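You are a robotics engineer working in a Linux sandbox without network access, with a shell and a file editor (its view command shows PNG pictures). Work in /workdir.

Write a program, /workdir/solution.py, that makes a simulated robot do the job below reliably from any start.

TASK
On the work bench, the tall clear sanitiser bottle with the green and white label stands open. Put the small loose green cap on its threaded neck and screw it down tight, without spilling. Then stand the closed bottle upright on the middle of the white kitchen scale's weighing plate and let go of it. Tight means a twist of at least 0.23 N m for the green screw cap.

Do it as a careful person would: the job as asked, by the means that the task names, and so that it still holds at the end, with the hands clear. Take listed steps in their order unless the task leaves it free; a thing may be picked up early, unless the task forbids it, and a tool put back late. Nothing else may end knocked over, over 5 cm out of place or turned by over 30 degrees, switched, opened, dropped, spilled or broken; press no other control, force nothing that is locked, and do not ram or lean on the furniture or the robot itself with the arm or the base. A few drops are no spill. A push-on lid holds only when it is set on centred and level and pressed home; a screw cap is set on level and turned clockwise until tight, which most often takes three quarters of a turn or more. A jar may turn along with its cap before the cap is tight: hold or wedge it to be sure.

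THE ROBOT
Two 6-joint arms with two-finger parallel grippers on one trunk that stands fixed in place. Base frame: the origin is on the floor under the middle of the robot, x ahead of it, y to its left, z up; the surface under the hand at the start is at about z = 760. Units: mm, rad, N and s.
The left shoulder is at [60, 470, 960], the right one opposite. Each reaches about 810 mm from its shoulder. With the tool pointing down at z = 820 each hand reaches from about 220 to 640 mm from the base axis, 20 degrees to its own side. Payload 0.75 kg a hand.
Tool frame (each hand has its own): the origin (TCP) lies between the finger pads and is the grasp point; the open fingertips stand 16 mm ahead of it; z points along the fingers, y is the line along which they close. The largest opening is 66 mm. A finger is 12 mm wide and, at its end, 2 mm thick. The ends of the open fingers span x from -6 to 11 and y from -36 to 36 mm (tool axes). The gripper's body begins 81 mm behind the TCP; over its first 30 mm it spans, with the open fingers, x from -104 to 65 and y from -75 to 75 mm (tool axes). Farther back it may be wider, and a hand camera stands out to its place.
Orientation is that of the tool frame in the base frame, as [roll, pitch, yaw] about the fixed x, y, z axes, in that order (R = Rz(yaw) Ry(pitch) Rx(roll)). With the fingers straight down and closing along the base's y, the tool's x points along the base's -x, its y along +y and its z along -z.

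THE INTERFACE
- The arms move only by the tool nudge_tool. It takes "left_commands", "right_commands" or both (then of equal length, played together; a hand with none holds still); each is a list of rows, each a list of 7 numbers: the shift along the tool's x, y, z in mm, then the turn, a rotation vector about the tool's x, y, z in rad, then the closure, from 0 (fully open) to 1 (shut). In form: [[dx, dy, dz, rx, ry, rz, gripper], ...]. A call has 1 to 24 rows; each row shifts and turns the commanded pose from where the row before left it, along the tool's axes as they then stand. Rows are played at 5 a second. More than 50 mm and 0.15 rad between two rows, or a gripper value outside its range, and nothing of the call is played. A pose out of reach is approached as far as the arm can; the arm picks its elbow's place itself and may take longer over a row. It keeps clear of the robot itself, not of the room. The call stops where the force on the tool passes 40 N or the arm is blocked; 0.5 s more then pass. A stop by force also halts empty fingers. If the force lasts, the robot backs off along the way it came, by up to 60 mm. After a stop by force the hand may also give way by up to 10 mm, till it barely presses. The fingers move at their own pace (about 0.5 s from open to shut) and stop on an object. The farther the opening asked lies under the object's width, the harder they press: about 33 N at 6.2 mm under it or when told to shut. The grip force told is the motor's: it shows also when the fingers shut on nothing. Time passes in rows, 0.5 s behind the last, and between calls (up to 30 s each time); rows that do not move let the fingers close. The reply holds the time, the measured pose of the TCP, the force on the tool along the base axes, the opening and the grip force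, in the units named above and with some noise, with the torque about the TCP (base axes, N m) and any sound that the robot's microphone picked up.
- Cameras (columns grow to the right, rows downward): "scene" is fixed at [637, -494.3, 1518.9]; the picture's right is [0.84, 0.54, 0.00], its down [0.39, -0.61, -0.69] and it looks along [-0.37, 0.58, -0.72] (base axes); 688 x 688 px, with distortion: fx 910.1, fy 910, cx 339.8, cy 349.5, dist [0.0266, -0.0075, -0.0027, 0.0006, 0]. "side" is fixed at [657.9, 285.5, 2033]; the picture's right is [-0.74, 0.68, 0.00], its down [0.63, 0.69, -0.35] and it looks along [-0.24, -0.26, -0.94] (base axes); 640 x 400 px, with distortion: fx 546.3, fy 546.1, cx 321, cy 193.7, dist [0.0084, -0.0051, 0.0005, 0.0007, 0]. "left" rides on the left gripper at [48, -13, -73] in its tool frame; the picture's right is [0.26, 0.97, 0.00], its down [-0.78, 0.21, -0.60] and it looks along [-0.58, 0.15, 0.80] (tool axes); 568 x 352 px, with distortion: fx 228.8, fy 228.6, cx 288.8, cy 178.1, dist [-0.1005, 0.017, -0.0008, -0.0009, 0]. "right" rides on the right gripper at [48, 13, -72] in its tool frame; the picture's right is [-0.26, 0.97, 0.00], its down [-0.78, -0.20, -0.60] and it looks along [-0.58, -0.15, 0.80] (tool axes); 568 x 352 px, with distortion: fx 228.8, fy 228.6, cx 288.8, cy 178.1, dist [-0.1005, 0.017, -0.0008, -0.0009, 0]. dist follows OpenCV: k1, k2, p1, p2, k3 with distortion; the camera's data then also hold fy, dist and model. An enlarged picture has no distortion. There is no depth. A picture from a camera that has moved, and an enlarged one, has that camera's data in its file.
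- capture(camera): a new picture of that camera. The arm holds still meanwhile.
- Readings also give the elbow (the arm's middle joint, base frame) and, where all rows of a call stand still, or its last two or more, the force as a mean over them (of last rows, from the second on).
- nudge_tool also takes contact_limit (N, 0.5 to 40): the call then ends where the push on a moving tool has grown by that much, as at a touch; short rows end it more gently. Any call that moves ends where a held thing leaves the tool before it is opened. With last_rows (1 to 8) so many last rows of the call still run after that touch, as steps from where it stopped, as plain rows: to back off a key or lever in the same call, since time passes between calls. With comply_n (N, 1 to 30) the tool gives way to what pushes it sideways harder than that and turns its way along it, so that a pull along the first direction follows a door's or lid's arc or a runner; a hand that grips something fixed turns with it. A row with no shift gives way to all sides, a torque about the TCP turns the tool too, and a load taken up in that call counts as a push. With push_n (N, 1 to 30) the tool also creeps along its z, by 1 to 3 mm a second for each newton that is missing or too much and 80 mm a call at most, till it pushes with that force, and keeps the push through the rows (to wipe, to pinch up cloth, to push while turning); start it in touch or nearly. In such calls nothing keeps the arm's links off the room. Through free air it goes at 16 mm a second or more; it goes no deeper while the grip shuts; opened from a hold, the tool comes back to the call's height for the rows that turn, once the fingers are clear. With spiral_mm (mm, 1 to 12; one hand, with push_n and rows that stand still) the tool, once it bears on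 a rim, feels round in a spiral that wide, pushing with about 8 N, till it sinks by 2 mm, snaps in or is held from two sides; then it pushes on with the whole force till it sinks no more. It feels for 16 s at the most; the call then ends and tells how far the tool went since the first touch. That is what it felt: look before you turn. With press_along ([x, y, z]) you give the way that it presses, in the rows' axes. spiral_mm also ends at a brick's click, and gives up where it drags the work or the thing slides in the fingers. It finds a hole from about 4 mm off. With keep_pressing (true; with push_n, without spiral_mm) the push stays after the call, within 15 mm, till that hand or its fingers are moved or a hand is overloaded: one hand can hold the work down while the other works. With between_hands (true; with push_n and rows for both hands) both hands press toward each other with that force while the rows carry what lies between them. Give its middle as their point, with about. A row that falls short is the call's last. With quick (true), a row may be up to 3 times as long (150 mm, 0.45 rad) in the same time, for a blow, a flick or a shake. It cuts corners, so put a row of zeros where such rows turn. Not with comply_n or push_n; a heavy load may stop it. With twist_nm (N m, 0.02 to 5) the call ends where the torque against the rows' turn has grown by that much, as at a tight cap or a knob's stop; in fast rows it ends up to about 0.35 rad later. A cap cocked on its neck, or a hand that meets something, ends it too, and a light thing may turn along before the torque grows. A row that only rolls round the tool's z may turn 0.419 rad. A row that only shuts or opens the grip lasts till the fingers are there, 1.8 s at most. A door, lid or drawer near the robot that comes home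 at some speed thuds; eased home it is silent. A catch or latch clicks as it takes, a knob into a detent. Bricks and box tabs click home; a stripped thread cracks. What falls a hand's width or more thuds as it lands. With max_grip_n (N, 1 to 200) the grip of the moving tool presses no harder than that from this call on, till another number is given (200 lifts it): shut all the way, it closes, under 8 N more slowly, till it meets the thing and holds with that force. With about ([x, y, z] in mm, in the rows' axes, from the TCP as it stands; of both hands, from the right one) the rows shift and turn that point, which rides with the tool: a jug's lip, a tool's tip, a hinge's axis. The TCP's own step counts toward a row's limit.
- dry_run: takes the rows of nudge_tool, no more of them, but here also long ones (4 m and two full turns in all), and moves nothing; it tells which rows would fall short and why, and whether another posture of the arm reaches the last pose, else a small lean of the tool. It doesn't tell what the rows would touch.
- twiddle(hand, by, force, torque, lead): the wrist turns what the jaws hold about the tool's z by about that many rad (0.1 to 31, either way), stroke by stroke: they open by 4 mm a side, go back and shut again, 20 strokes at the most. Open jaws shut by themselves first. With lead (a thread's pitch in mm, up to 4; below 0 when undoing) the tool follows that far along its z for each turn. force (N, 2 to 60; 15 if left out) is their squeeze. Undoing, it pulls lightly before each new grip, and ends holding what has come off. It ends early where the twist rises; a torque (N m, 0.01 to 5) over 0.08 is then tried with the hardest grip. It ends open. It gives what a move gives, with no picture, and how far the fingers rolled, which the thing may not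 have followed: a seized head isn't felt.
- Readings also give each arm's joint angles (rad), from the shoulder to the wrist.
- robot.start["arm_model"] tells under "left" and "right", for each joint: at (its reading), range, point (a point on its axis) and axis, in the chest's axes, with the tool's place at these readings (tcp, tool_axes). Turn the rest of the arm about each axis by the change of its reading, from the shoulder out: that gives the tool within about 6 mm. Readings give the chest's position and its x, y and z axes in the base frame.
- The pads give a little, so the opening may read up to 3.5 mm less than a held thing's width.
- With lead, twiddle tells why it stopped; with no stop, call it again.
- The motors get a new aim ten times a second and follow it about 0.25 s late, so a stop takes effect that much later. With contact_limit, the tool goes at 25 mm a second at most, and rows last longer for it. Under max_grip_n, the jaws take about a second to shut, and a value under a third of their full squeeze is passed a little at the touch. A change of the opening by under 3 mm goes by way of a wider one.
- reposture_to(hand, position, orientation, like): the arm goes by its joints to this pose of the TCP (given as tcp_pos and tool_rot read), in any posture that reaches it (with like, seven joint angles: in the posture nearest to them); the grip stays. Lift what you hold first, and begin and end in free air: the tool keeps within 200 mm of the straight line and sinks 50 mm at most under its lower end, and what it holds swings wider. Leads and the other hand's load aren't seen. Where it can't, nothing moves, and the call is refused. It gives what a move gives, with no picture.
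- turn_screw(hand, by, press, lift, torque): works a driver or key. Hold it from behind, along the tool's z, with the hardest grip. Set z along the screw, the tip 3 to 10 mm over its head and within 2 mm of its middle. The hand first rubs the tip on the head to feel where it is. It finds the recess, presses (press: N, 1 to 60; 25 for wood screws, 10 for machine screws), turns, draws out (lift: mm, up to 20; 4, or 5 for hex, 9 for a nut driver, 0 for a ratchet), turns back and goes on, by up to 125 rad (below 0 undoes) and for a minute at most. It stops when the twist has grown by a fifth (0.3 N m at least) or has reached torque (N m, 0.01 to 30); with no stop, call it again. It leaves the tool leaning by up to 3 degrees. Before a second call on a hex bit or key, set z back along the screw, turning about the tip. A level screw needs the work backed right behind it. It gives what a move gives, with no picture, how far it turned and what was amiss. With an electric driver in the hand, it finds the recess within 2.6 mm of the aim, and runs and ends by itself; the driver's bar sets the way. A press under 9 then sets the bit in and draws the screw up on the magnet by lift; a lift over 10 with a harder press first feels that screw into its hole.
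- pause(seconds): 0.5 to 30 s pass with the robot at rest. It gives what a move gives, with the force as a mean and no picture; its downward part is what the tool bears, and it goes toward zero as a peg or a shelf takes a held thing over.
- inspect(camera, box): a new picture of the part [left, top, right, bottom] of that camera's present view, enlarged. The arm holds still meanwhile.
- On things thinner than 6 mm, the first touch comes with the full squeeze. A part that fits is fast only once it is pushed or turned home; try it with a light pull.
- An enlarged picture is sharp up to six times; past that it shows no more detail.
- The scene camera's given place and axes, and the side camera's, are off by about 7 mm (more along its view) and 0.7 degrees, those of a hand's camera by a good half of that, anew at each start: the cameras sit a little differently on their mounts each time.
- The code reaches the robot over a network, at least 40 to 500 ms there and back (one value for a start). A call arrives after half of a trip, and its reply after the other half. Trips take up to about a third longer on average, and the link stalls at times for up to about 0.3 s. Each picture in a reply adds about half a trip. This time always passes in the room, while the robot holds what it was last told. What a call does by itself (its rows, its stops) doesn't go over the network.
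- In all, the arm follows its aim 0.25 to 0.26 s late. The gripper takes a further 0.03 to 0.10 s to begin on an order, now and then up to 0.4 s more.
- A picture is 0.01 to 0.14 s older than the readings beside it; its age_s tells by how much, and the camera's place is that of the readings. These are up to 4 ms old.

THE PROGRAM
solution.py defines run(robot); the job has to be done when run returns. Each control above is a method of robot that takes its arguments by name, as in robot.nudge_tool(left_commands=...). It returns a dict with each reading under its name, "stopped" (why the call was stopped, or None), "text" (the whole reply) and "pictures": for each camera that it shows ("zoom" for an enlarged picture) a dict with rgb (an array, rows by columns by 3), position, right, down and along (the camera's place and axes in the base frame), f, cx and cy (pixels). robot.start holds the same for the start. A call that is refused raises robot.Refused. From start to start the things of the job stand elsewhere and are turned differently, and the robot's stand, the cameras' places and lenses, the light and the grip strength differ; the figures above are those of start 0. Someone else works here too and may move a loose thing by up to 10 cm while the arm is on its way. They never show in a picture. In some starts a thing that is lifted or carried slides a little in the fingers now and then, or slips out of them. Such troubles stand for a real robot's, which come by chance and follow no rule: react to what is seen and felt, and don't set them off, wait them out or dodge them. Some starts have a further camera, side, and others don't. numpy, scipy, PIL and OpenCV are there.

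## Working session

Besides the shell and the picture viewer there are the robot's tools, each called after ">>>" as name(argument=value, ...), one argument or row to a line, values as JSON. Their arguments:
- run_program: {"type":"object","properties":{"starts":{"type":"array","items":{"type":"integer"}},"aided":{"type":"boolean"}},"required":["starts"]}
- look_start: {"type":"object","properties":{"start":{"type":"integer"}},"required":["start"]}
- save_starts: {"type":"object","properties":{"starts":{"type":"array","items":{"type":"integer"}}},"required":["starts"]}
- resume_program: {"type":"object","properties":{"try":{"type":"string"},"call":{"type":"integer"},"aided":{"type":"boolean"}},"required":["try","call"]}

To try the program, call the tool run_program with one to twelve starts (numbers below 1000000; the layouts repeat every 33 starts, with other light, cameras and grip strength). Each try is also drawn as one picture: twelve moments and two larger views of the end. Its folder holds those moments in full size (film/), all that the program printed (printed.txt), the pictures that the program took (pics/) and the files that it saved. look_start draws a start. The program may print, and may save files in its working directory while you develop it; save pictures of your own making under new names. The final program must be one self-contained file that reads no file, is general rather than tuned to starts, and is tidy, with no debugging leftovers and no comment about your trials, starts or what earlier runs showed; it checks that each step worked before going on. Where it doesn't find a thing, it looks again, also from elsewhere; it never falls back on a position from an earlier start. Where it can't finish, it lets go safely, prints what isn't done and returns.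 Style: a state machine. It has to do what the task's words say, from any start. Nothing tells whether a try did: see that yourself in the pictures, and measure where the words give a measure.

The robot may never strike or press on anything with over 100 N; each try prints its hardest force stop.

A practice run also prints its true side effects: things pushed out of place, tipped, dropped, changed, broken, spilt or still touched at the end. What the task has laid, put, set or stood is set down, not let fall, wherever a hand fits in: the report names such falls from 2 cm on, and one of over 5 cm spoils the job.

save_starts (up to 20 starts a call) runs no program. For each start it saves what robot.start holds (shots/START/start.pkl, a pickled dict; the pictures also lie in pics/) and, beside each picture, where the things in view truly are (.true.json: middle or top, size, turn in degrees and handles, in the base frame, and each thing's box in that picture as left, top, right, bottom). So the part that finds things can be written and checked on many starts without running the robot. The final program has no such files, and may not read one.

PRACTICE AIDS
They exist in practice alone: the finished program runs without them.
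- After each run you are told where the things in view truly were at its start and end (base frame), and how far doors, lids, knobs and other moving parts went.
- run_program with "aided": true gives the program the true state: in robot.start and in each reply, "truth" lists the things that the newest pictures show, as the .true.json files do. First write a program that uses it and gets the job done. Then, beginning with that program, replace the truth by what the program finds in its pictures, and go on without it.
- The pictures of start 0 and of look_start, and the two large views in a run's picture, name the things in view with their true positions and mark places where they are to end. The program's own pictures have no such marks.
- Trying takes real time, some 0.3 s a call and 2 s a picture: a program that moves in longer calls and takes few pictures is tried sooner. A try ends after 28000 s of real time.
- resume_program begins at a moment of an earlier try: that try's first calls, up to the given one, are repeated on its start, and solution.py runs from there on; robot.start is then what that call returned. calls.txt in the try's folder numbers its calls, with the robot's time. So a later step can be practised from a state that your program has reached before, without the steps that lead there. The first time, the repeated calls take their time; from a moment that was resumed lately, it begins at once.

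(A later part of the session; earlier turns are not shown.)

View /workdir/v/scene0.png

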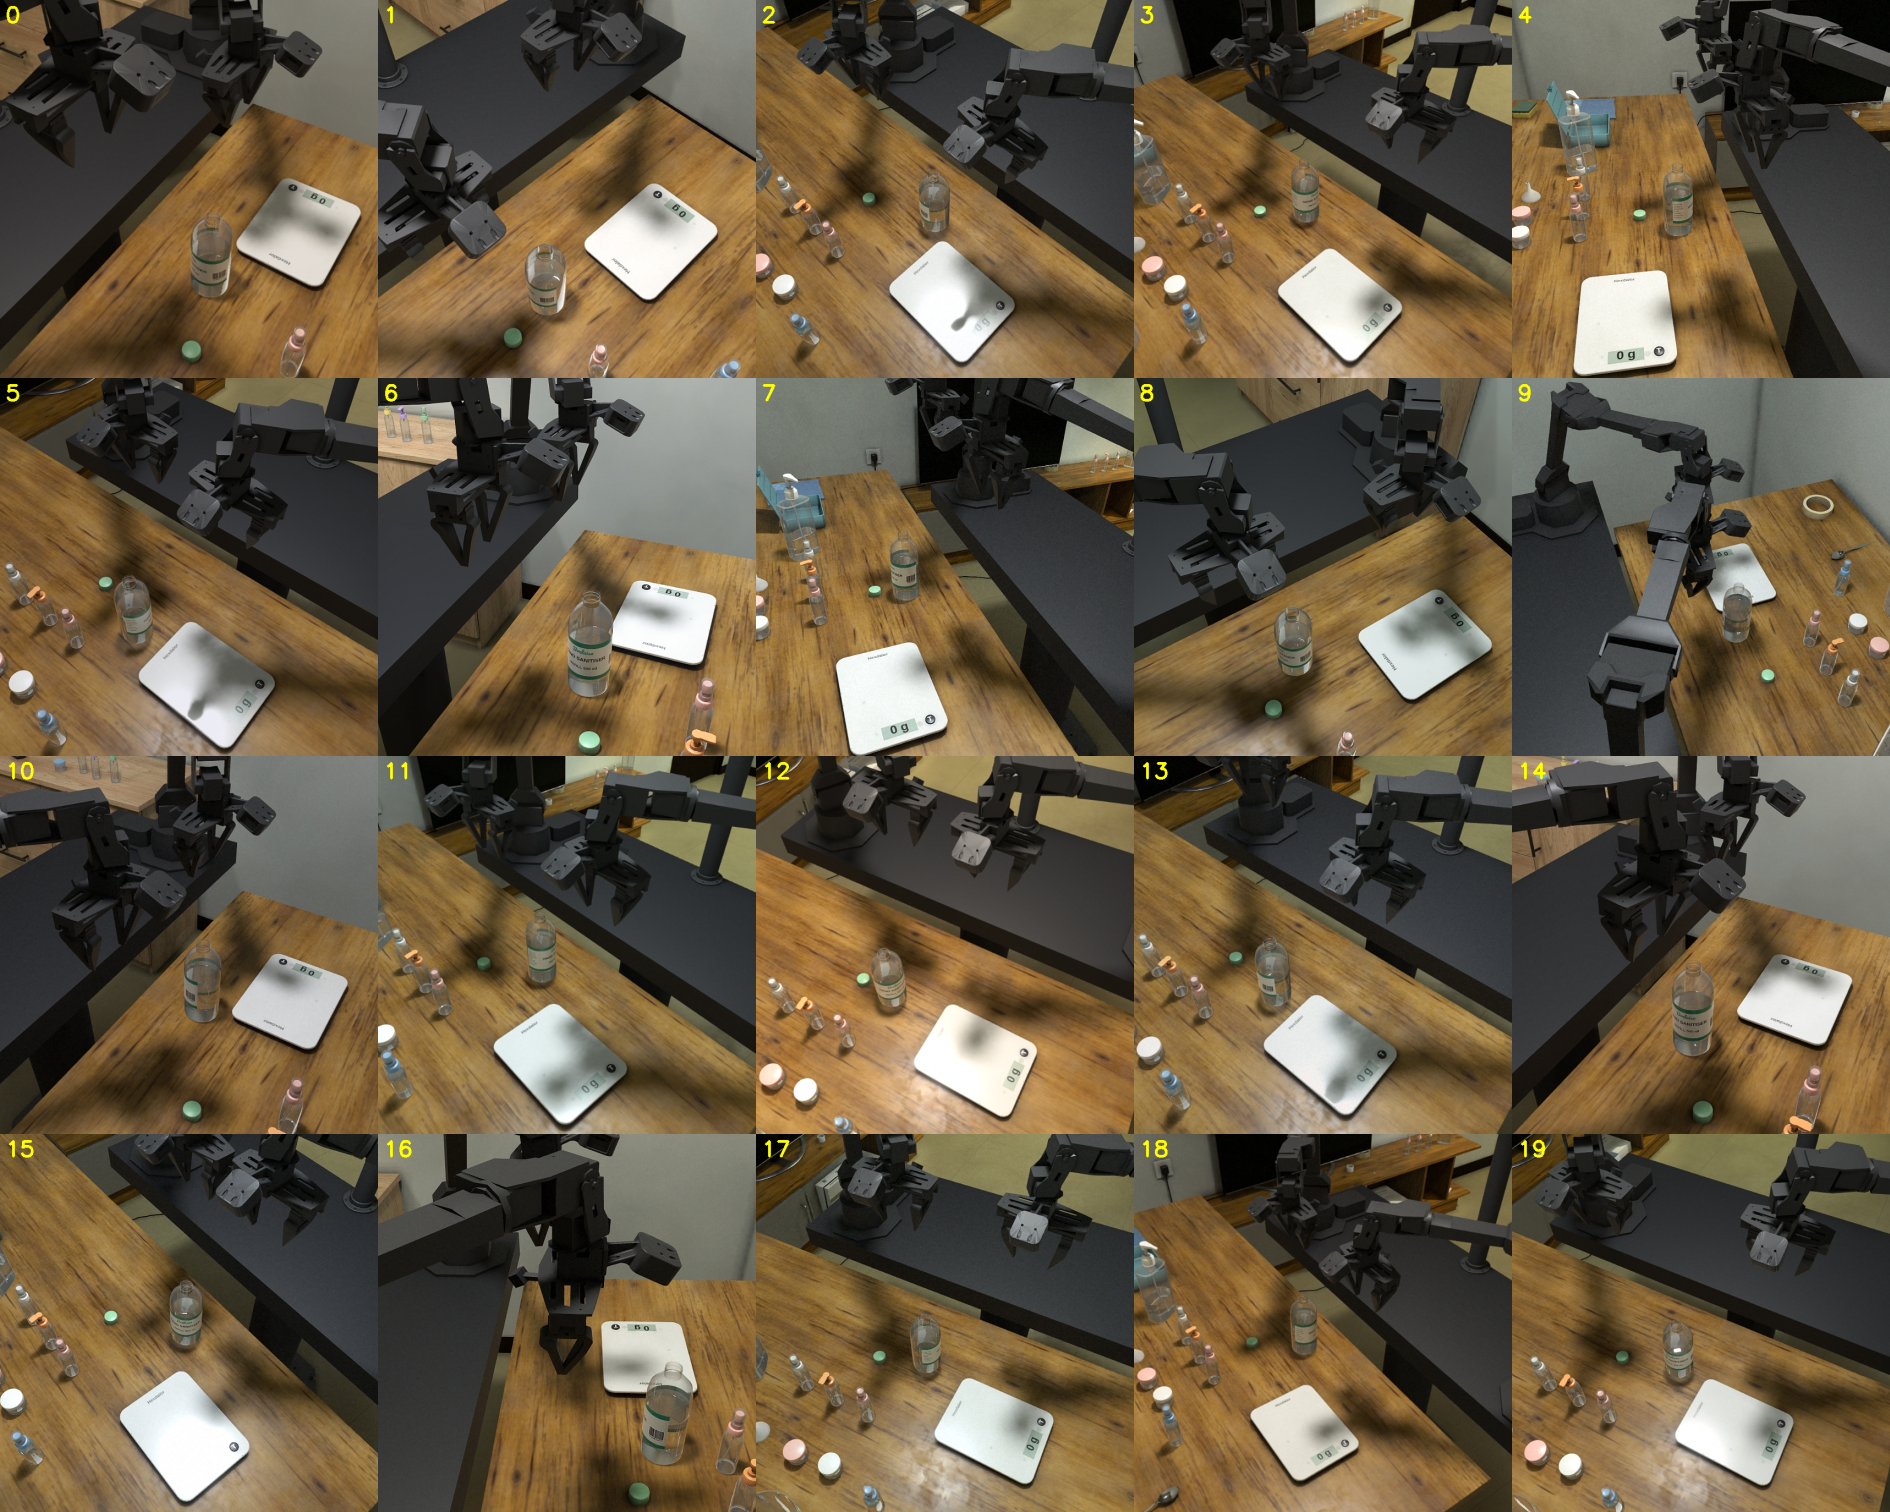

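View /workdir/v/scene1.png

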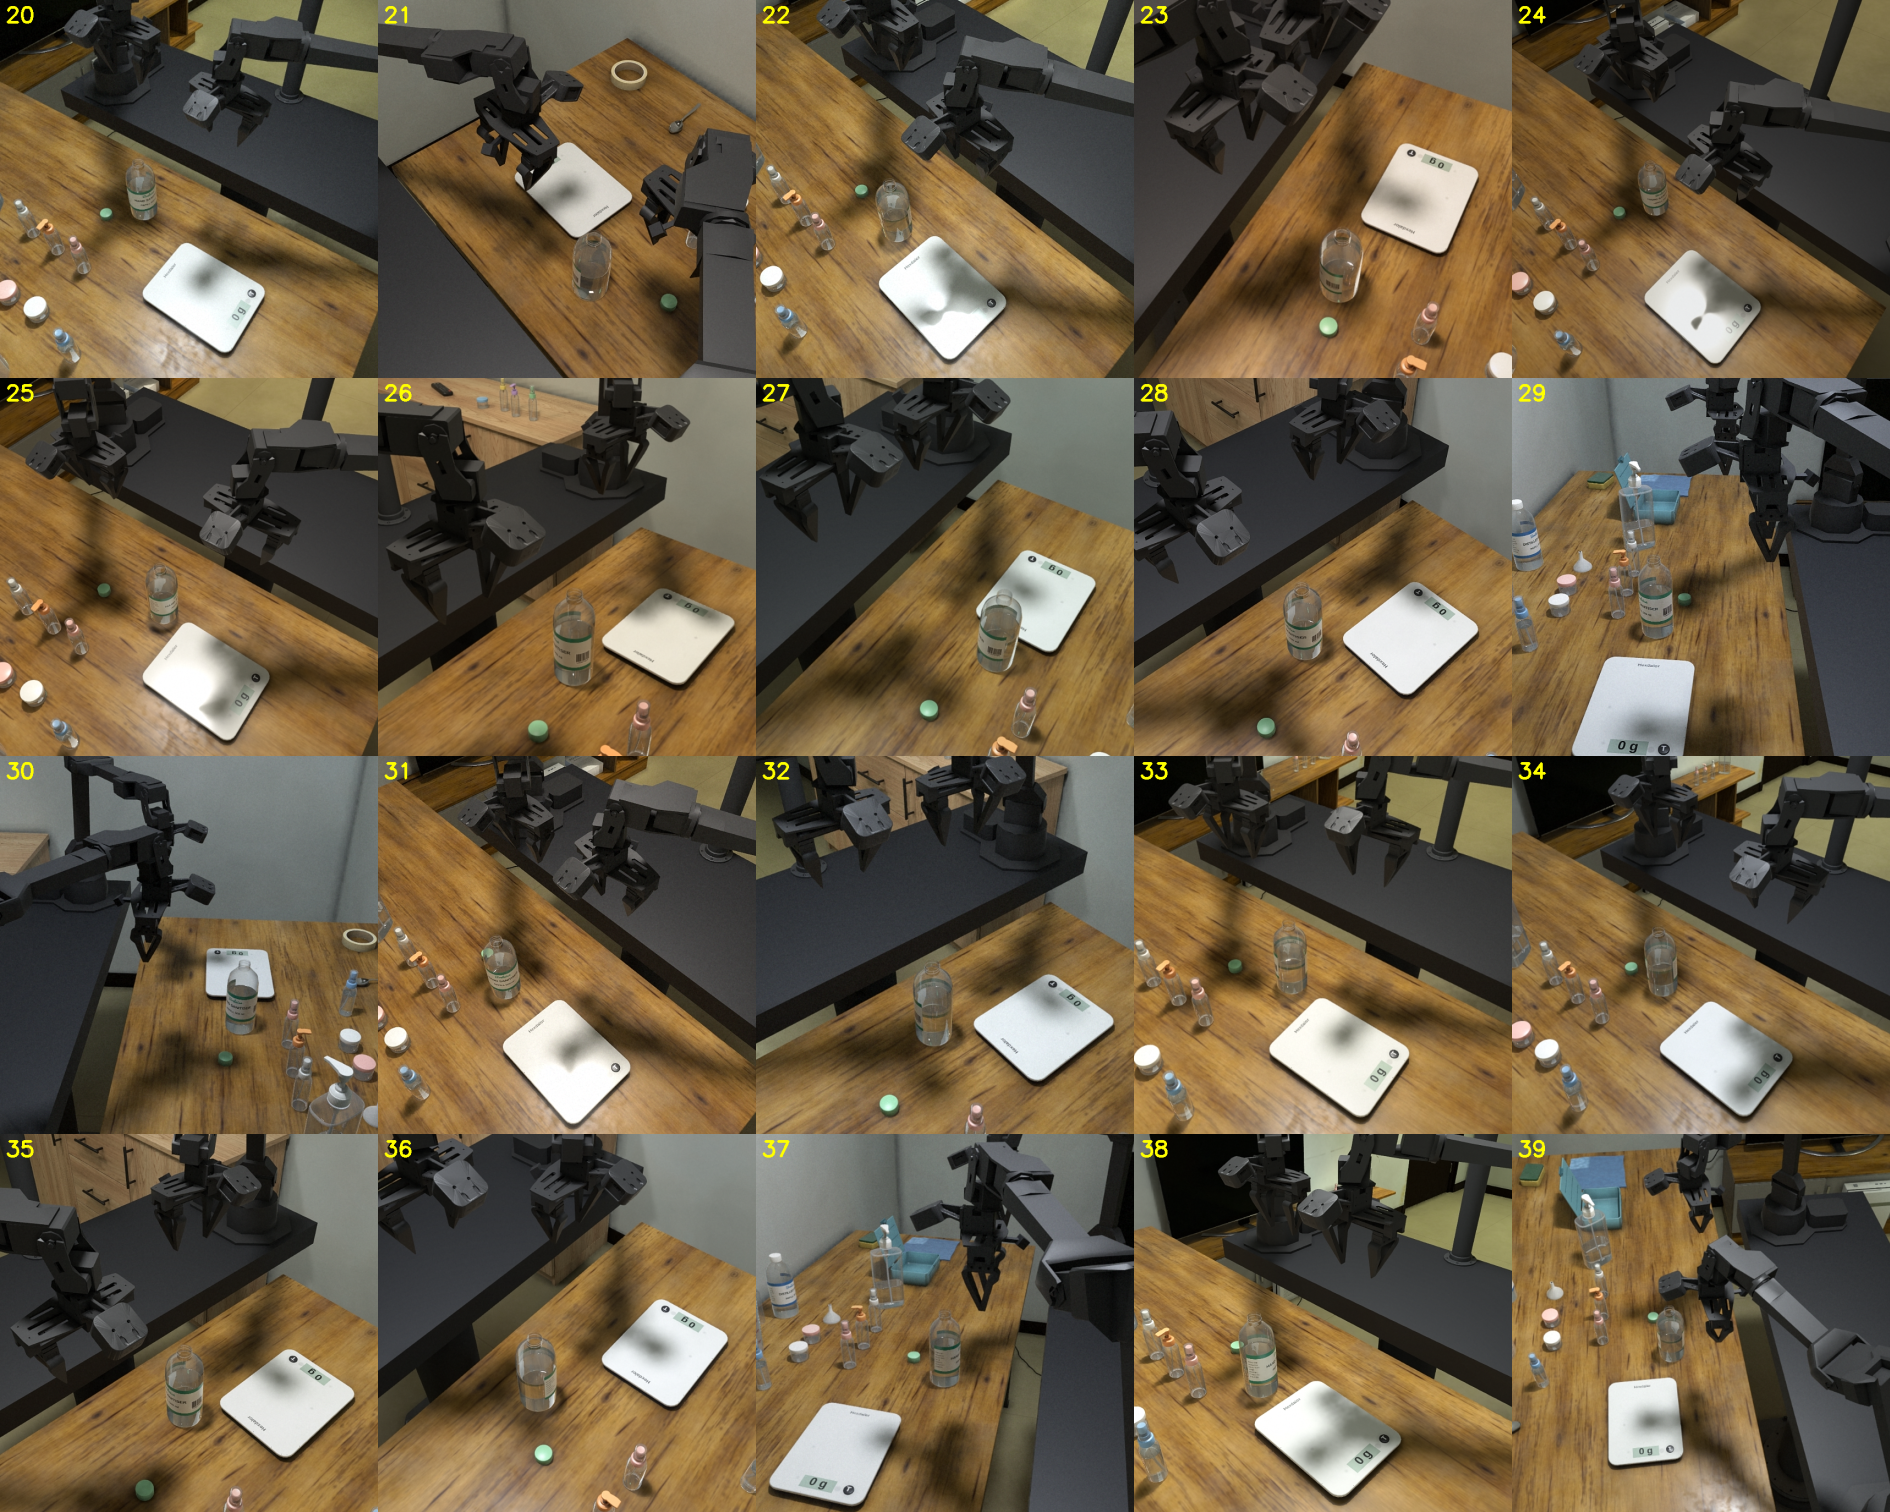

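View /workdir/v/side.png

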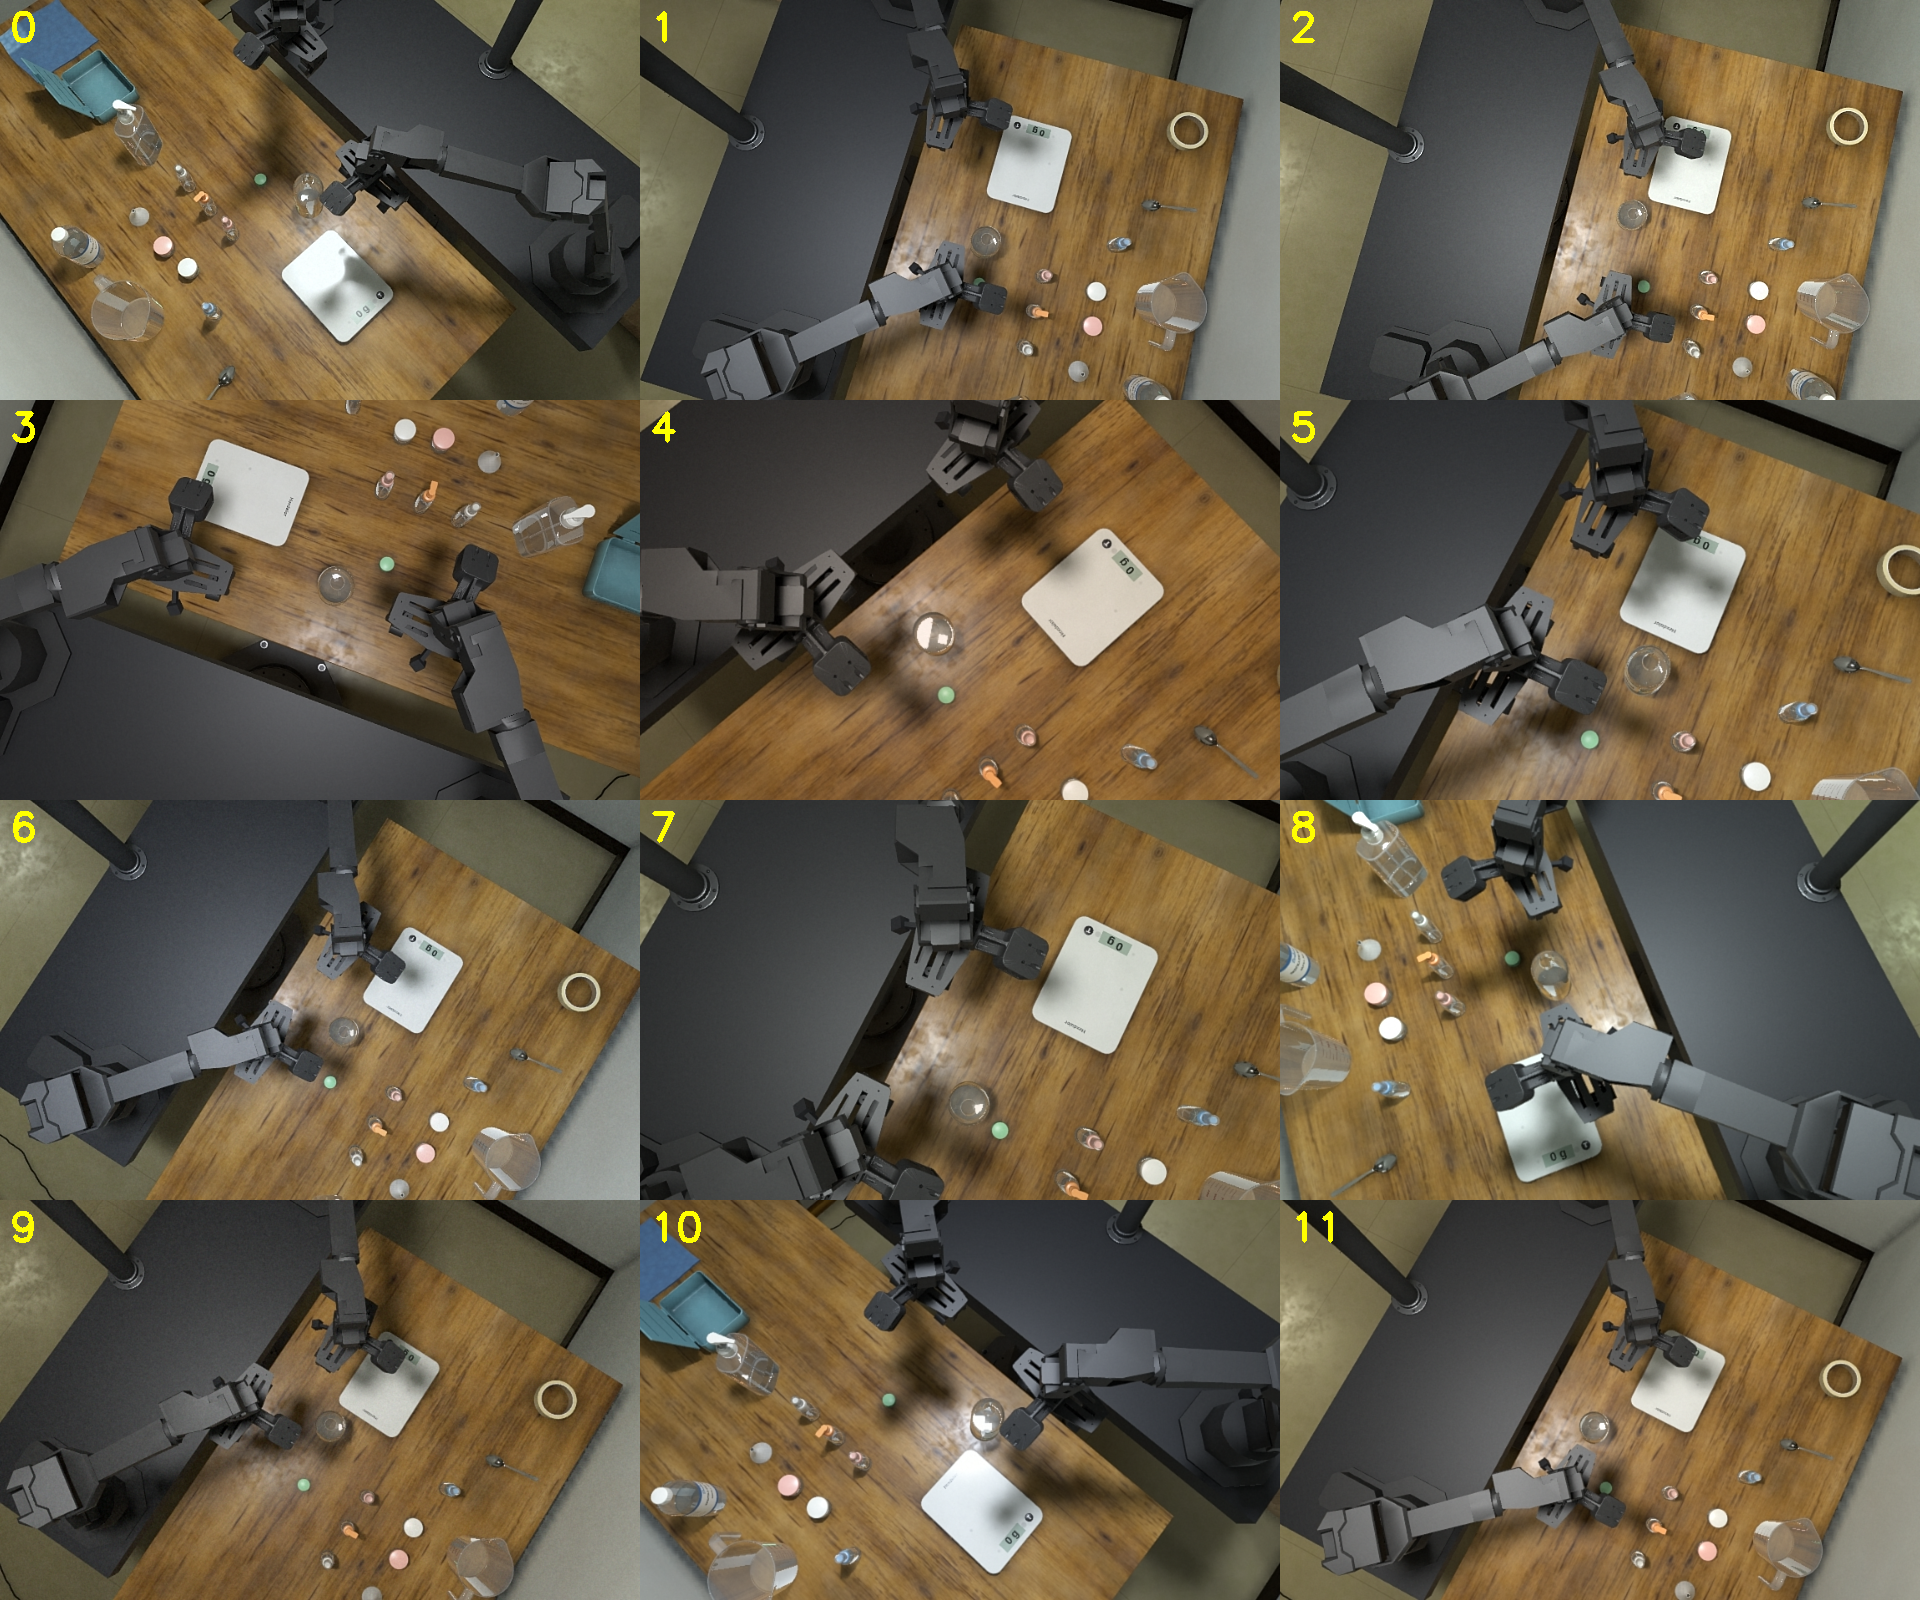

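```bash
cd /workdir; cat > solution.py <<'E'
import numpy as np, pickle, os, time
from scipy.spatial.transform import Rotation as Ro
def proj(p,P):
    d=np.array(P,float)-p['position']
    return np.array([p['cx']+p['f']*(d@p['right'])/(d@p['along']),p['cy']+p['f']*(d@p['down'])/(d@p['along'])])
def run(robot):
    print(os.getcwd(), [a for a in dir(robot) if not a.startswith('_')])
    st=robot.start
    print(st.keys())
    print(st['truth'])
    sc=st['pictures']['scene']
    for P,h in (([385,-59,848],95),([385,-59,915],45),([430,-190,768],35)):
        u,v=proj(sc,P)
        r=robot.inspect(camera='scene',box=[int(u-h),int(v-h),int(u+h),int(v+h)])
        print(r['text'], {k:(x if k!='rgb' else x.shape) for k,x in r['pictures']['zoom'].items()}, r.keys())
    for i in range(3):
        r=robot.nudge_tool(right_commands=[[0,0,0,0,0,0,0]]*2)
        print(r['text'], list(r['pictures']))
    print(r['truth'])
    for row in ([0,0,20,0,0,0,0],[0,0,-20,0,0,0,0],[5,0,0,0,0,0,0],[5,0,0,0,0,0,0],[-10,0,0,0,0,0,0],[0,2,0,0,0,0,0],[0,2,0,0,0,0,0],[0,2,0,0,0,0,0],[0,2,0,0,0,0,0],[0,-2,0,0,0,0,0],[0,-2,0,0,0,0,0],[0,-2,0,0,0,0,0],[0,-2,0,0,0,0,0]):
        r=robot.nudge_tool(right_commands=[row])
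        print(row,r['t'],r['right_tcp_pos'],r['right_tool_rot'],r['right_wrist_force'],r['right_wrist_torque'])
    r=robot.dry_run(right_commands=[[-100,0,300,0,0,0,0],[-600,0,0,0,0,0,0]])
    print(r)
    r=robot.capture(camera='right')
    print(r.keys(),r['text'])
E
```

```text
(no output)
```

>>> run_program(
  starts=[0],
  aided=true,
)

```text
start 0: the program ran to its end; ended at 16 s after 21 calls; force stops 0; side effects: none; picture: runs/003_start0/film.png
truly, at the start (base frame, mm): sanitiser refill bottle middle [385.0, -59.0, 848.0], turned -43.0 degrees; kitchen scale pan top [470.0, 112.0, 778.0], turned 180.0 degrees; kitchen scale middle [470.0, 130.0, 769.0], turned 180.0 degrees; kitchen scale tare button middle [415.0, 216.0, 779.0], slid to -0.0 (shut 0.0, open 2.0); pink spray button middle [570.0, -130.0, 871.0], slid to -0.0 (shut 0.0, open 5.0); clear spray cover middle [570.0, -130.0, 867.0], turned -170.0 degrees; pink spray top middle [570.0, -130.0, 813.0], turned -170.0 degrees; small pink-topped spray bottle middle [570.0, -130.0, 805.0], turned -170.0 degrees; green screw cap middle [430.0, -190.0, 768.0], turned 180.0 degrees; small orange pump middle [575.0, -215.0, 871.0], slid to -0.0 (shut 0.0, open 6.0); white spray button middle [570.0, -300.0, 871.0], slid to -0.0 (shut 0.0, open 5.0); clear spray cover middle [570.0, -300.0, 867.0], turned 165.0 degrees; orange pump top middle [570.0, -215.0, 812.0], turned 4.0 degrees; large white pump head middle [581.0, -440.0, 992.0], slid to -0.0 (shut 0.0, open 14.0); blue spray button middle [720.0, -10.0, 871.0], slid to -0.0 (shut 0.0, open 5.0); clear spray cover middle [720.0, -10.0, 867.0], turned 180.0 degrees
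truly, at the end (base frame, mm): sanitiser refill bottle middle [385.0, -59.0, 848.0], turned -43.0 degrees; kitchen scale pan top [470.0, 112.0, 778.0], turned 180.0 degrees; kitchen scale middle [470.0, 130.0, 769.0], turned 180.0 degrees; kitchen scale tare button middle [415.0, 216.0, 779.0], slid to -0.0 (shut 0.0, open 2.0); pink spray button middle [570.0, -130.0, 871.0], slid to -0.0 (shut 0.0, open 5.0); clear spray cover middle [570.0, -130.0, 867.0], turned -170.0 degrees; pink spray top middle [570.0, -130.0, 813.0], turned -170.0 degrees; small pink-topped spray bottle middle [570.0, -130.0, 805.0], turned -170.0 degrees; green screw cap middle [430.0, -190.0, 768.0], turned 180.0 degrees; small orange pump middle [575.0, -215.0, 871.0], slid to -0.0 (shut 0.0, open 6.0); white spray button middle [570.0, -300.0, 871.0], slid to -0.0 (shut 0.0, open 5.0); clear spray cover middle [570.0, -300.0, 867.0], turned 165.0 degrees; orange pump top middle [570.0, -215.0, 812.0], turned 4.0 degrees; large white pump head middle [581.0, -440.0, 992.0], slid to -0.0 (shut 0.0, open 14.0); blue spray button middle [720.0, -10.0, 871.0], slid to -0.0 (shut 0.0, open 5.0); white spray top middle [570.0, -300.0, 813.0], turned 165.0 degrees
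truly, parts that move: kitchen scale tare button slides from 0 (shut) to 2 (open) mm: -0 at the start, -0 to -0 on the way, -0 at the end; pink spray button slides from 0 (shut) to 5 (open) mm: -0 at the start, -0 to -0 on the way, -0 at the end; small orange pump slides from 0 (shut) to 6 (open) mm: -0 at the start, -0 to -0 on the way, -0 at the end; white spray button slides from 0 (shut) to 5 (open) mm: -0 at the start, -0 to -0 on the way, -0 at the end; large white pump head slides from 0 (shut) to 14 (open) mm: -0 at the start, -0 to -0 on the way, -0 at the end; blue spray button slides from 0 (shut) to 5 (open) mm: -0 at the start, -0 to -0 on the way, -0 at the end
 936.0]}, {'name': 'kitchen scale pan', 'top': [470.0, 112.0, 778.0], 'size': [146.0, 140.0], 'yaw': 180.0}, {'name': 'kitchen scale', 'centre': [470.0, 130.0, 769.0], 'size': [170.0, 220.0, 18.0], 'yaw': 180.0, 'tilt': 0, 'foot_top_z': [760.0, 778.0]}, {'name': 'kitchen scale tare button', 'centre': [415.0, 216.0, 779.0], 'handles': [[415.0, 216.0, 781.0]], 'moves': 'slides', 'axis': [0.0, 0.0, -1.0], 'now': -0.0, 'shut_open': [0.0, 2.0]}, {'name': 'pink spray button', 'centre': [570.0, -130.0, 871.0], 'handles': [[570.0, -130.0, 878.0]], 'moves': 'slides', 'axis': [0.0, 0.0, -1.0], 'now': -0.0, 'shut_open': [0.0, 5.0]}, {'name': 'clear spray cover', 'centre': [570.0, -130.0, 867.0], 'size': [19.0, 18.0, 28.0], 'yaw': -170.0, 'tilt': 0, 'foot_top_z': [853.0, 881.0]}, {'name': 'pink spray top', 'centre': [570.0, -130.0, 813.0], 'size': [23.0, 23.0, 94.0], 'yaw': -170.0, 'tilt': 0, 'foot_top_z': [766.0, 860.0]}, {'name': 'small pink-topped spray bottle', 'centre': [570.0, -130.0, 805.0], 'size': [31.0, 31.0, 91.0], 'yaw': -170.0, 'tilt': 0, 'foot_top_z': [760.0, 851.0]}, {'name': 'green screw cap', 'centre':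 [430.0, -190.0, 768.0], 'size': [30.0, 30.0, 16.0], 'yaw': 180.0, 'tilt': 0, 'foot_top_z': [760.0, 776.0]}, {'name': 'small orange pump', 'centre': [575.0, -215.0, 871.0], 'handles': [[570.0, -215.0, 875.0]], 'moves': 'slides', 'axis': [0.0, 0.0, -1.0], 'now': -0.0, 'shut_open': [0.0, 6.0]}, {'name': 'white spray button', 'centre': [570.0, -300.0, 871.0], 'handles': [[570.0, -300.0, 878.0]], 'moves': 'slides', 'axis': [0.0, 0.0, -1.0], 'now': -0.0, 'shut_open': [0.0, 5.0]}, {'name': 'clear spray cover', 'centre': [570.0, -300.0, 867.0], 'size': [19.0, 18.0, 28.0], 'yaw': 165.0, 'tilt': 0, 'foot_top_z': [853.0, 881.0]}, {'name': 'orange pump top', 'centre': [570.0, -215.0, 812.0], 'size': [23.0, 23.0, 92.0], 'yaw': 4.0, 'tilt': 0, 'foot_top_z': [766.0, 858.0]}, {'name': 'large white pump head', 'centre': [581.0, -440.0, 992.0], 'handles': [[585.0, -445.0, 1001.0]], 'moves': 'slides', 'axis': [0.0, 0.0, -1.0], 'now': -0.0, 'shut_open': [0.0, 14.0]}, {'name': 'blue spray button', 'centre': [720.0, -10.0, 871.0], 'handles': [[720.0, -10.0, 878.0]], 'moves': 'slides', 'axis': [0.0, 0.0, -1.0], 'now': -0.0, 'shut_open': [0.0, 5.0]}, {'name': 'white spray top', 'centre': [570.0, -300.0, 813.0], 'size': [23.0, 23.0, 94.0], 'yaw': 165.0, 'tilt': 0, 'foot_top_z': [766.0, 860.0]}], 'pictures': {}}
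dict_keys(['stopped', 'text', 'taken', 'truth', 'pictures']) taken
```

```bash
cd /workdir; ls -R runs/003_start0; cat runs/003_start0/calls.txt | cut -c1-200; python3 - <<'E'
import re
t=open('/workdir/runs/003_start0/printed.txt').read()
for l in t.split('\n'):
    print(l[:420])
E
```

```text
runs/003_start0:
calls.txt
film
film.png
pics
printed.txt
solution.py

runs/003_start0/film:
00_0s.png
01_0s.png
02_5s.png
03_5s.png
04_5s.png
05_10s.png
06_10s.png
07_16s.png
08_16s.png
09_16s.png
10_16s.png
11_16s.png

runs/003_start0/pics:
000_left.json
000_left.png
000_right.json
000_right.png
000_scene.json
000_scene.png
000_side.json
000_side.png
001_zoom.json
001_zoom.png
002_zoom.json
002_zoom.png
003_zoom.json
003_zoom.png
024_right.json
024_right.png
1 0.1 s inspect
2 0.5 s inspect
3 0.8 s inspect
4 2.0 s nudge_tool
5 3.0 s nudge_tool
6 4.1 s nudge_tool
7 5.0 s nudge_tool
8 5.9 s nudge_tool
9 6.8 s nudge_tool
10 7.7 s nudge_tool
11 8.6 s nudge_tool
12 9.5 s nudge_tool
13 10.4 s nudge_tool
14 11.3 s nudge_tool
15 12.2 s nudge_tool
16 13.1 s nudge_tool
17 14.0 s nudge_tool
18 14.9 s nudge_tool
19 15.8 s nudge_tool
20 15.9 s dry_run
21 16.1 s capture
/workdir/runs/003_start0 ['Refused', 'start']
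dict_keys(['stopped', 'text', 't', 'left_tcp_pos', 'left_tool_rot', 'left_wrist_force', 'left_wrist_torque', 'left_gripper_width', 'left_gripper_force', 'left_joint angles', 'left_elbow', 'right_tcp_pos', 'right_tool_rot', 'right_wrist_force', 'right_wrist_torque', 'right_gripper_width', 'right_gripper_force', 'right_joint angles', 'right_elbow', 'chest position', 'chest axes', 'truth', 'pictures', 'arm_model'])
[{'name': 'sanitiser refill bottle', 'centre': [385.0, -59.0, 848.0], 'size': [68.0, 67.0, 176.0], 'yaw': -43.0, 'tilt': 0, 'foot_top_z': [760.0, 936.0]}, {'name': 'kitchen scale pan', 'top': [470.0, 112.0, 778.0], 'size': [146.0, 140.0], 'yaw': 180.0}, {'name': 'kitchen scale', 'centre': [470.0, 130.0, 769.0], 'size': [170.0, 220.0, 18.0], 'yaw': 180.0, 'tilt': 0, 'foot_top_z': [760.0, 778.0]}, {'name': 'kitchen sca
3.62 times; it has an f, cx and cy of its own {'position': array([ 637. , -494.3, 1518.9]), 'right': array([0.8417, 0.5399, 0.    ]), 'down': array([ 0.3912, -0.6099, -0.6892]), 'along': array([-0.3721,  0.5801, -0.7246]), 'f': 3294.1, 'cx': 256.5, 'cy': -41.8, 'age_s': 0.076, 'rgb': (688, 688, 3)} dict_keys(['stopped', 'text', '3.62 times; it has an f, cx and cy of its own', 'truth', 'pictures'])
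7.63 times; it has an f, cx and cy of its own {'position': array([ 637. , -494.3, 1518.9]), 'right': array([0.8417, 0.5399, 0.    ]), 'down': array([ 0.3912, -0.6099, -0.6892]), 'along': array([-0.3721,  0.5801, -0.7246]), 'f': 6947.3, 'cx': 144.1, 'cy': -118.1, 'age_s': 0.088, 'rgb': (688, 688, 3)} dict_keys(['stopped', 'text', '7.63 times; it has an f, cx and cy of its own', 'truth', 'pictures'])
9.84 times; it has an f, cx and cy of its own {'position': array([ 637. , -494.3, 1518.9]), 'right': array([0.8417, 0.5399, 0.    ]), 'down': array([ 0.3912, -0.6099, -0.6892]), 'along': array([-0.3721,  0.5801, -0.7246]), 'f': 8956.3, 'cx': 460.4, 'cy': -2465.6, 'age_s': 0.089, 'rgb': (688, 688, 3)} dict_keys(['stopped', 'text', '9.84 times; it has an f, cx and cy of its own', 'truth', 'pictures'])
t: 2.0
left_tcp_pos: [345.7, 80.5, 1040.8]
left_tool_rot: [3.131, -0.007, 3.14]
left_wrist_force: [-1.6, 0.8, -0.4]
left_mean force: [-1.21, 1.1, -0.62]
left_wrist_torque: [0.12, -0.02, 0.01]
left_gripper_width: 65.9
left_gripper_force: 0.0
left_joint angles: [0.939, 0.468, 0.0, 0.97, 0.0, 1.717, 0.935]
left_elbow: [171.1, 318.0, 1201.2]
right_tcp_pos: [296.2, -195.0, 1140.5]
right_tool_rot: [-3.136, -0.007, -3.14]
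right_wrist_force: [-1.2, -0.7, 0.0]
right_mean force: [-0.68, -0.07, -0.21]
right_wrist_torque: [-0.17, 0.05, -0.06]
right_gripper_width: 65.9
right_gripper_force: 0.1
right_joint angles: [0.86, 0.056, 0.0, 1.232, 0.003, 1.864, 0.859]
right_elbow: [110.1, -411.9, 1256.0]
right joints allow a turn about the tool's z of: [2.094, -3.84]
chest position: [0.0, 0.2, 960.0]
chest axes: [[1.0, 0.0, 0.0], [0.0, 1.0, 0.0], [0.0, 0.0, 1.0]] []
t: 3.0
left_tcp_pos: [345.7, 80.5, 1040.8]
left_tool_rot: [3.131, -0.007, 3.14]
left_wrist_force: [-0.5, 1.0, 0.6]
left_mean force: [-1.05, 0.89, -0.63]
left_wrist_torque: [0.12, -0.06, 0.01]
left_gripper_width: 65.9
left_gripper_force: 0.1
left_joint angles: [0.939, 0.468, 0.0, 0.97, 0.0, 1.717, 0.935]
left_elbow: [171.1, 318.0, 1201.2]
right_tcp_pos: [296.2, -195.0, 1140.5]
right_tool_rot: [-3.136, -0.007, -3.14]
right_wrist_force: [-0.8, -0.5, -0.4]
right_mean force: [-1.23, -0.51, -0.41]
right_wrist_torque: [-0.14, 0.02, -0.02]
right_gripper_width: 65.9
right_gripper_force: 0.0
right_joint angles: [0.859, 0.056, 0.0, 1.23, 0.003, 1.864, 0.859]
right_elbow: [110.1, -411.9, 1256.0]
right joints allow a turn about the tool's z of: [2.094, -3.84]
chest position: [0.0, 0.2, 960.0]
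chest axes: [[1.0, 0.0, 0.0], [0.0, 1.0, 0.0], [0.0, 0.0, 1.0]] []
t: 4.1
left_tcp_pos: [345.7, 80.4, 1040.8]
left_tool_rot: [3.131, -0.007, 3.14]
left_wrist_force: [0.1, 1.4, 0.2]
left_mean force: [-0.78, 0.7, -0.52]
left_wrist_torque: [0.1, -0.05, 0.03]
left_gripper_width: 65.9
left_gripper_force: 0.1
left_joint angles: [0.939, 0.468, 0.0, 0.97, 0.0, 1.717, 0.935]
left_elbow: [171.1, 318.0, 1201.2]
right_tcp_pos: [296.2, -195.0, 1140.5]
right_tool_rot: [-3.138, -0.007, -3.14]
right_wrist_force: [-1.0, -0.9, -0.4]
right_mean force: [-0.43, -0.39, 0.07]
right_wrist_torque: [-0.16, 0.04, -0.04]
right_gripper_width: 65.9
right_gripper_force: 0.1
right_joint angles: [0.859, 0.056, 0.0, 1.23, 0.003, 1.864, 0.859]
right_elbow: [110.1, -411.9, 1256.0]
right joints allow a turn about the tool's z of: [2.094, -3.84]
chest position: [0.0, 0.2, 960.0]
chest axes: [[1.0, 0.0, 0.0], [0.0, 1.0, 0.0], [0.0, 0.0, 1.0]] []
[{'name': 'sanitiser refill bottle', 'centre': [385.0, -59.0, 848.0], 'size': [68.0, 67.0, 176.0], 'yaw': -43.0, 'tilt': 0, 'foot_top_z': [760.0, 936.0]}, {'name': 'kitchen scale pan', 'top': [470.0, 112.0, 778.0], 'size': [146.0, 140.0], 'yaw': 180.0}, {'name': 'kitchen scale', 'centre': [470.0, 130.0, 769.0], 'size': [170.0, 220.0, 18.0], 'yaw': 180.0, 'tilt': 0, 'foot_top_z': [760.0, 778.0]}, {'name': 'kitchen sca
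[0, 0, 20, 0, 0, 0, 0] 5.0 [298.0, -193.0, 1118.6] [-3.128, -0.016, 3.142] [11.4, 13.5, 11.7] [-0.37, 0.17, 0.0]
[0, 0, -20, 0, 0, 0, 0] 5.9 [296.4, -195.7, 1139.9] [-3.136, -0.009, 3.141] [-7.3, -9.1, -13.0] [0.25, -0.31, 0.03]
[5, 0, 0, 0, 0, 0, 0] 6.8 [294.5, -194.3, 1140.9] [-3.136, -0.009, 3.141] [4.8, 3.5, 5.0] [-0.01, -0.04, -0.01]
[5, 0, 0, 0, 0, 0, 0] 7.7 [290.6, -192.6, 1137.0] [-3.128, -0.016, 3.142] [12.2, 13.1, 12.2] [-0.38, 0.23, 0.0]
[-10, 0, 0, 0, 0, 0, 0] 8.6 [295.4, -195.9, 1138.4] [-3.131, -0.012, -3.141] [-7.3, -7.9, -12.6] [0.17, -0.2, -0.04]
[0, 2, 0, 0, 0, 0, 0] 9.5 [296.2, -195.2, 1141.1] [-3.138, -0.007, -3.141] [-9.7, -12.5, -13.6] [0.23, -0.31, 0.01]
[0, 2, 0, 0, 0, 0, 0] 10.4 [296.1, -193.9, 1142.4] [3.142, -0.003, -3.142] [-10.1, -14.0, -15.5] [0.23, -0.32, 0.04]
[0, 2, 0, 0, 0, 0, 0] 11.3 [295.8, -191.8, 1142.6] [3.14, -0.003, -3.142] [-10.7, -13.5, -14.7] [0.34, -0.36, 0.02]
[0, 2, 0, 0, 0, 0, 0] 12.2 [296.2, -190.9, 1143.1] [3.14, -0.003, -3.142] [-10.5, -13.3, -15.2] [0.3, -0.33, -0.02]
[0, -2, 0, 0, 0, 0, 0] 13.1 [296.5, -190.5, 1143.2] [3.14, -0.003, -3.142] [4.1, 5.5, 8.0] [-0.31, 0.19, -0.03]
[0, -2, 0, 0, 0, 0, 0] 14.0 [296.0, -191.2, 1141.1] [-3.138, -0.007, -3.141] [5.8, 9.0, 10.1] [-0.27, 0.21, -0.01]
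[0, -2, 0, 0, 0, 0, 0] 14.9 [296.2, -192.0, 1139.2] [-3.135, -0.011, 3.141] [7.8, 10.9, 10.1] [-0.35, 0.19, -0.06]
[0, -2, 0, 0, 0, 0, 0] 15.8 [296.4, -192.5, 1138.7] [-3.133, -0.012, 3.141] [8.3, 12.3, 11.9] [-0.36, 0.24, -0.06]
{'stopped': None, 'text': 'right hand would fall short: row 2 (row 2: joint 2 at its end (1 is at the shoulder); short by 404.0 mm and 0.0 rad; no clear posture reaches the last pose from here)', 'right hand would fall short': 'row 2 (row 2: joint 2 at its end (1 is at the shoulder); short by 404.0 mm and 0.0 rad; no clear posture reaches the last pose from here)', 'truth': [{'name': 'sanitiser refill bottle', 'centr
dict_keys(['stopped', 'text', 'taken', 'truth', 'pictures']) taken
```

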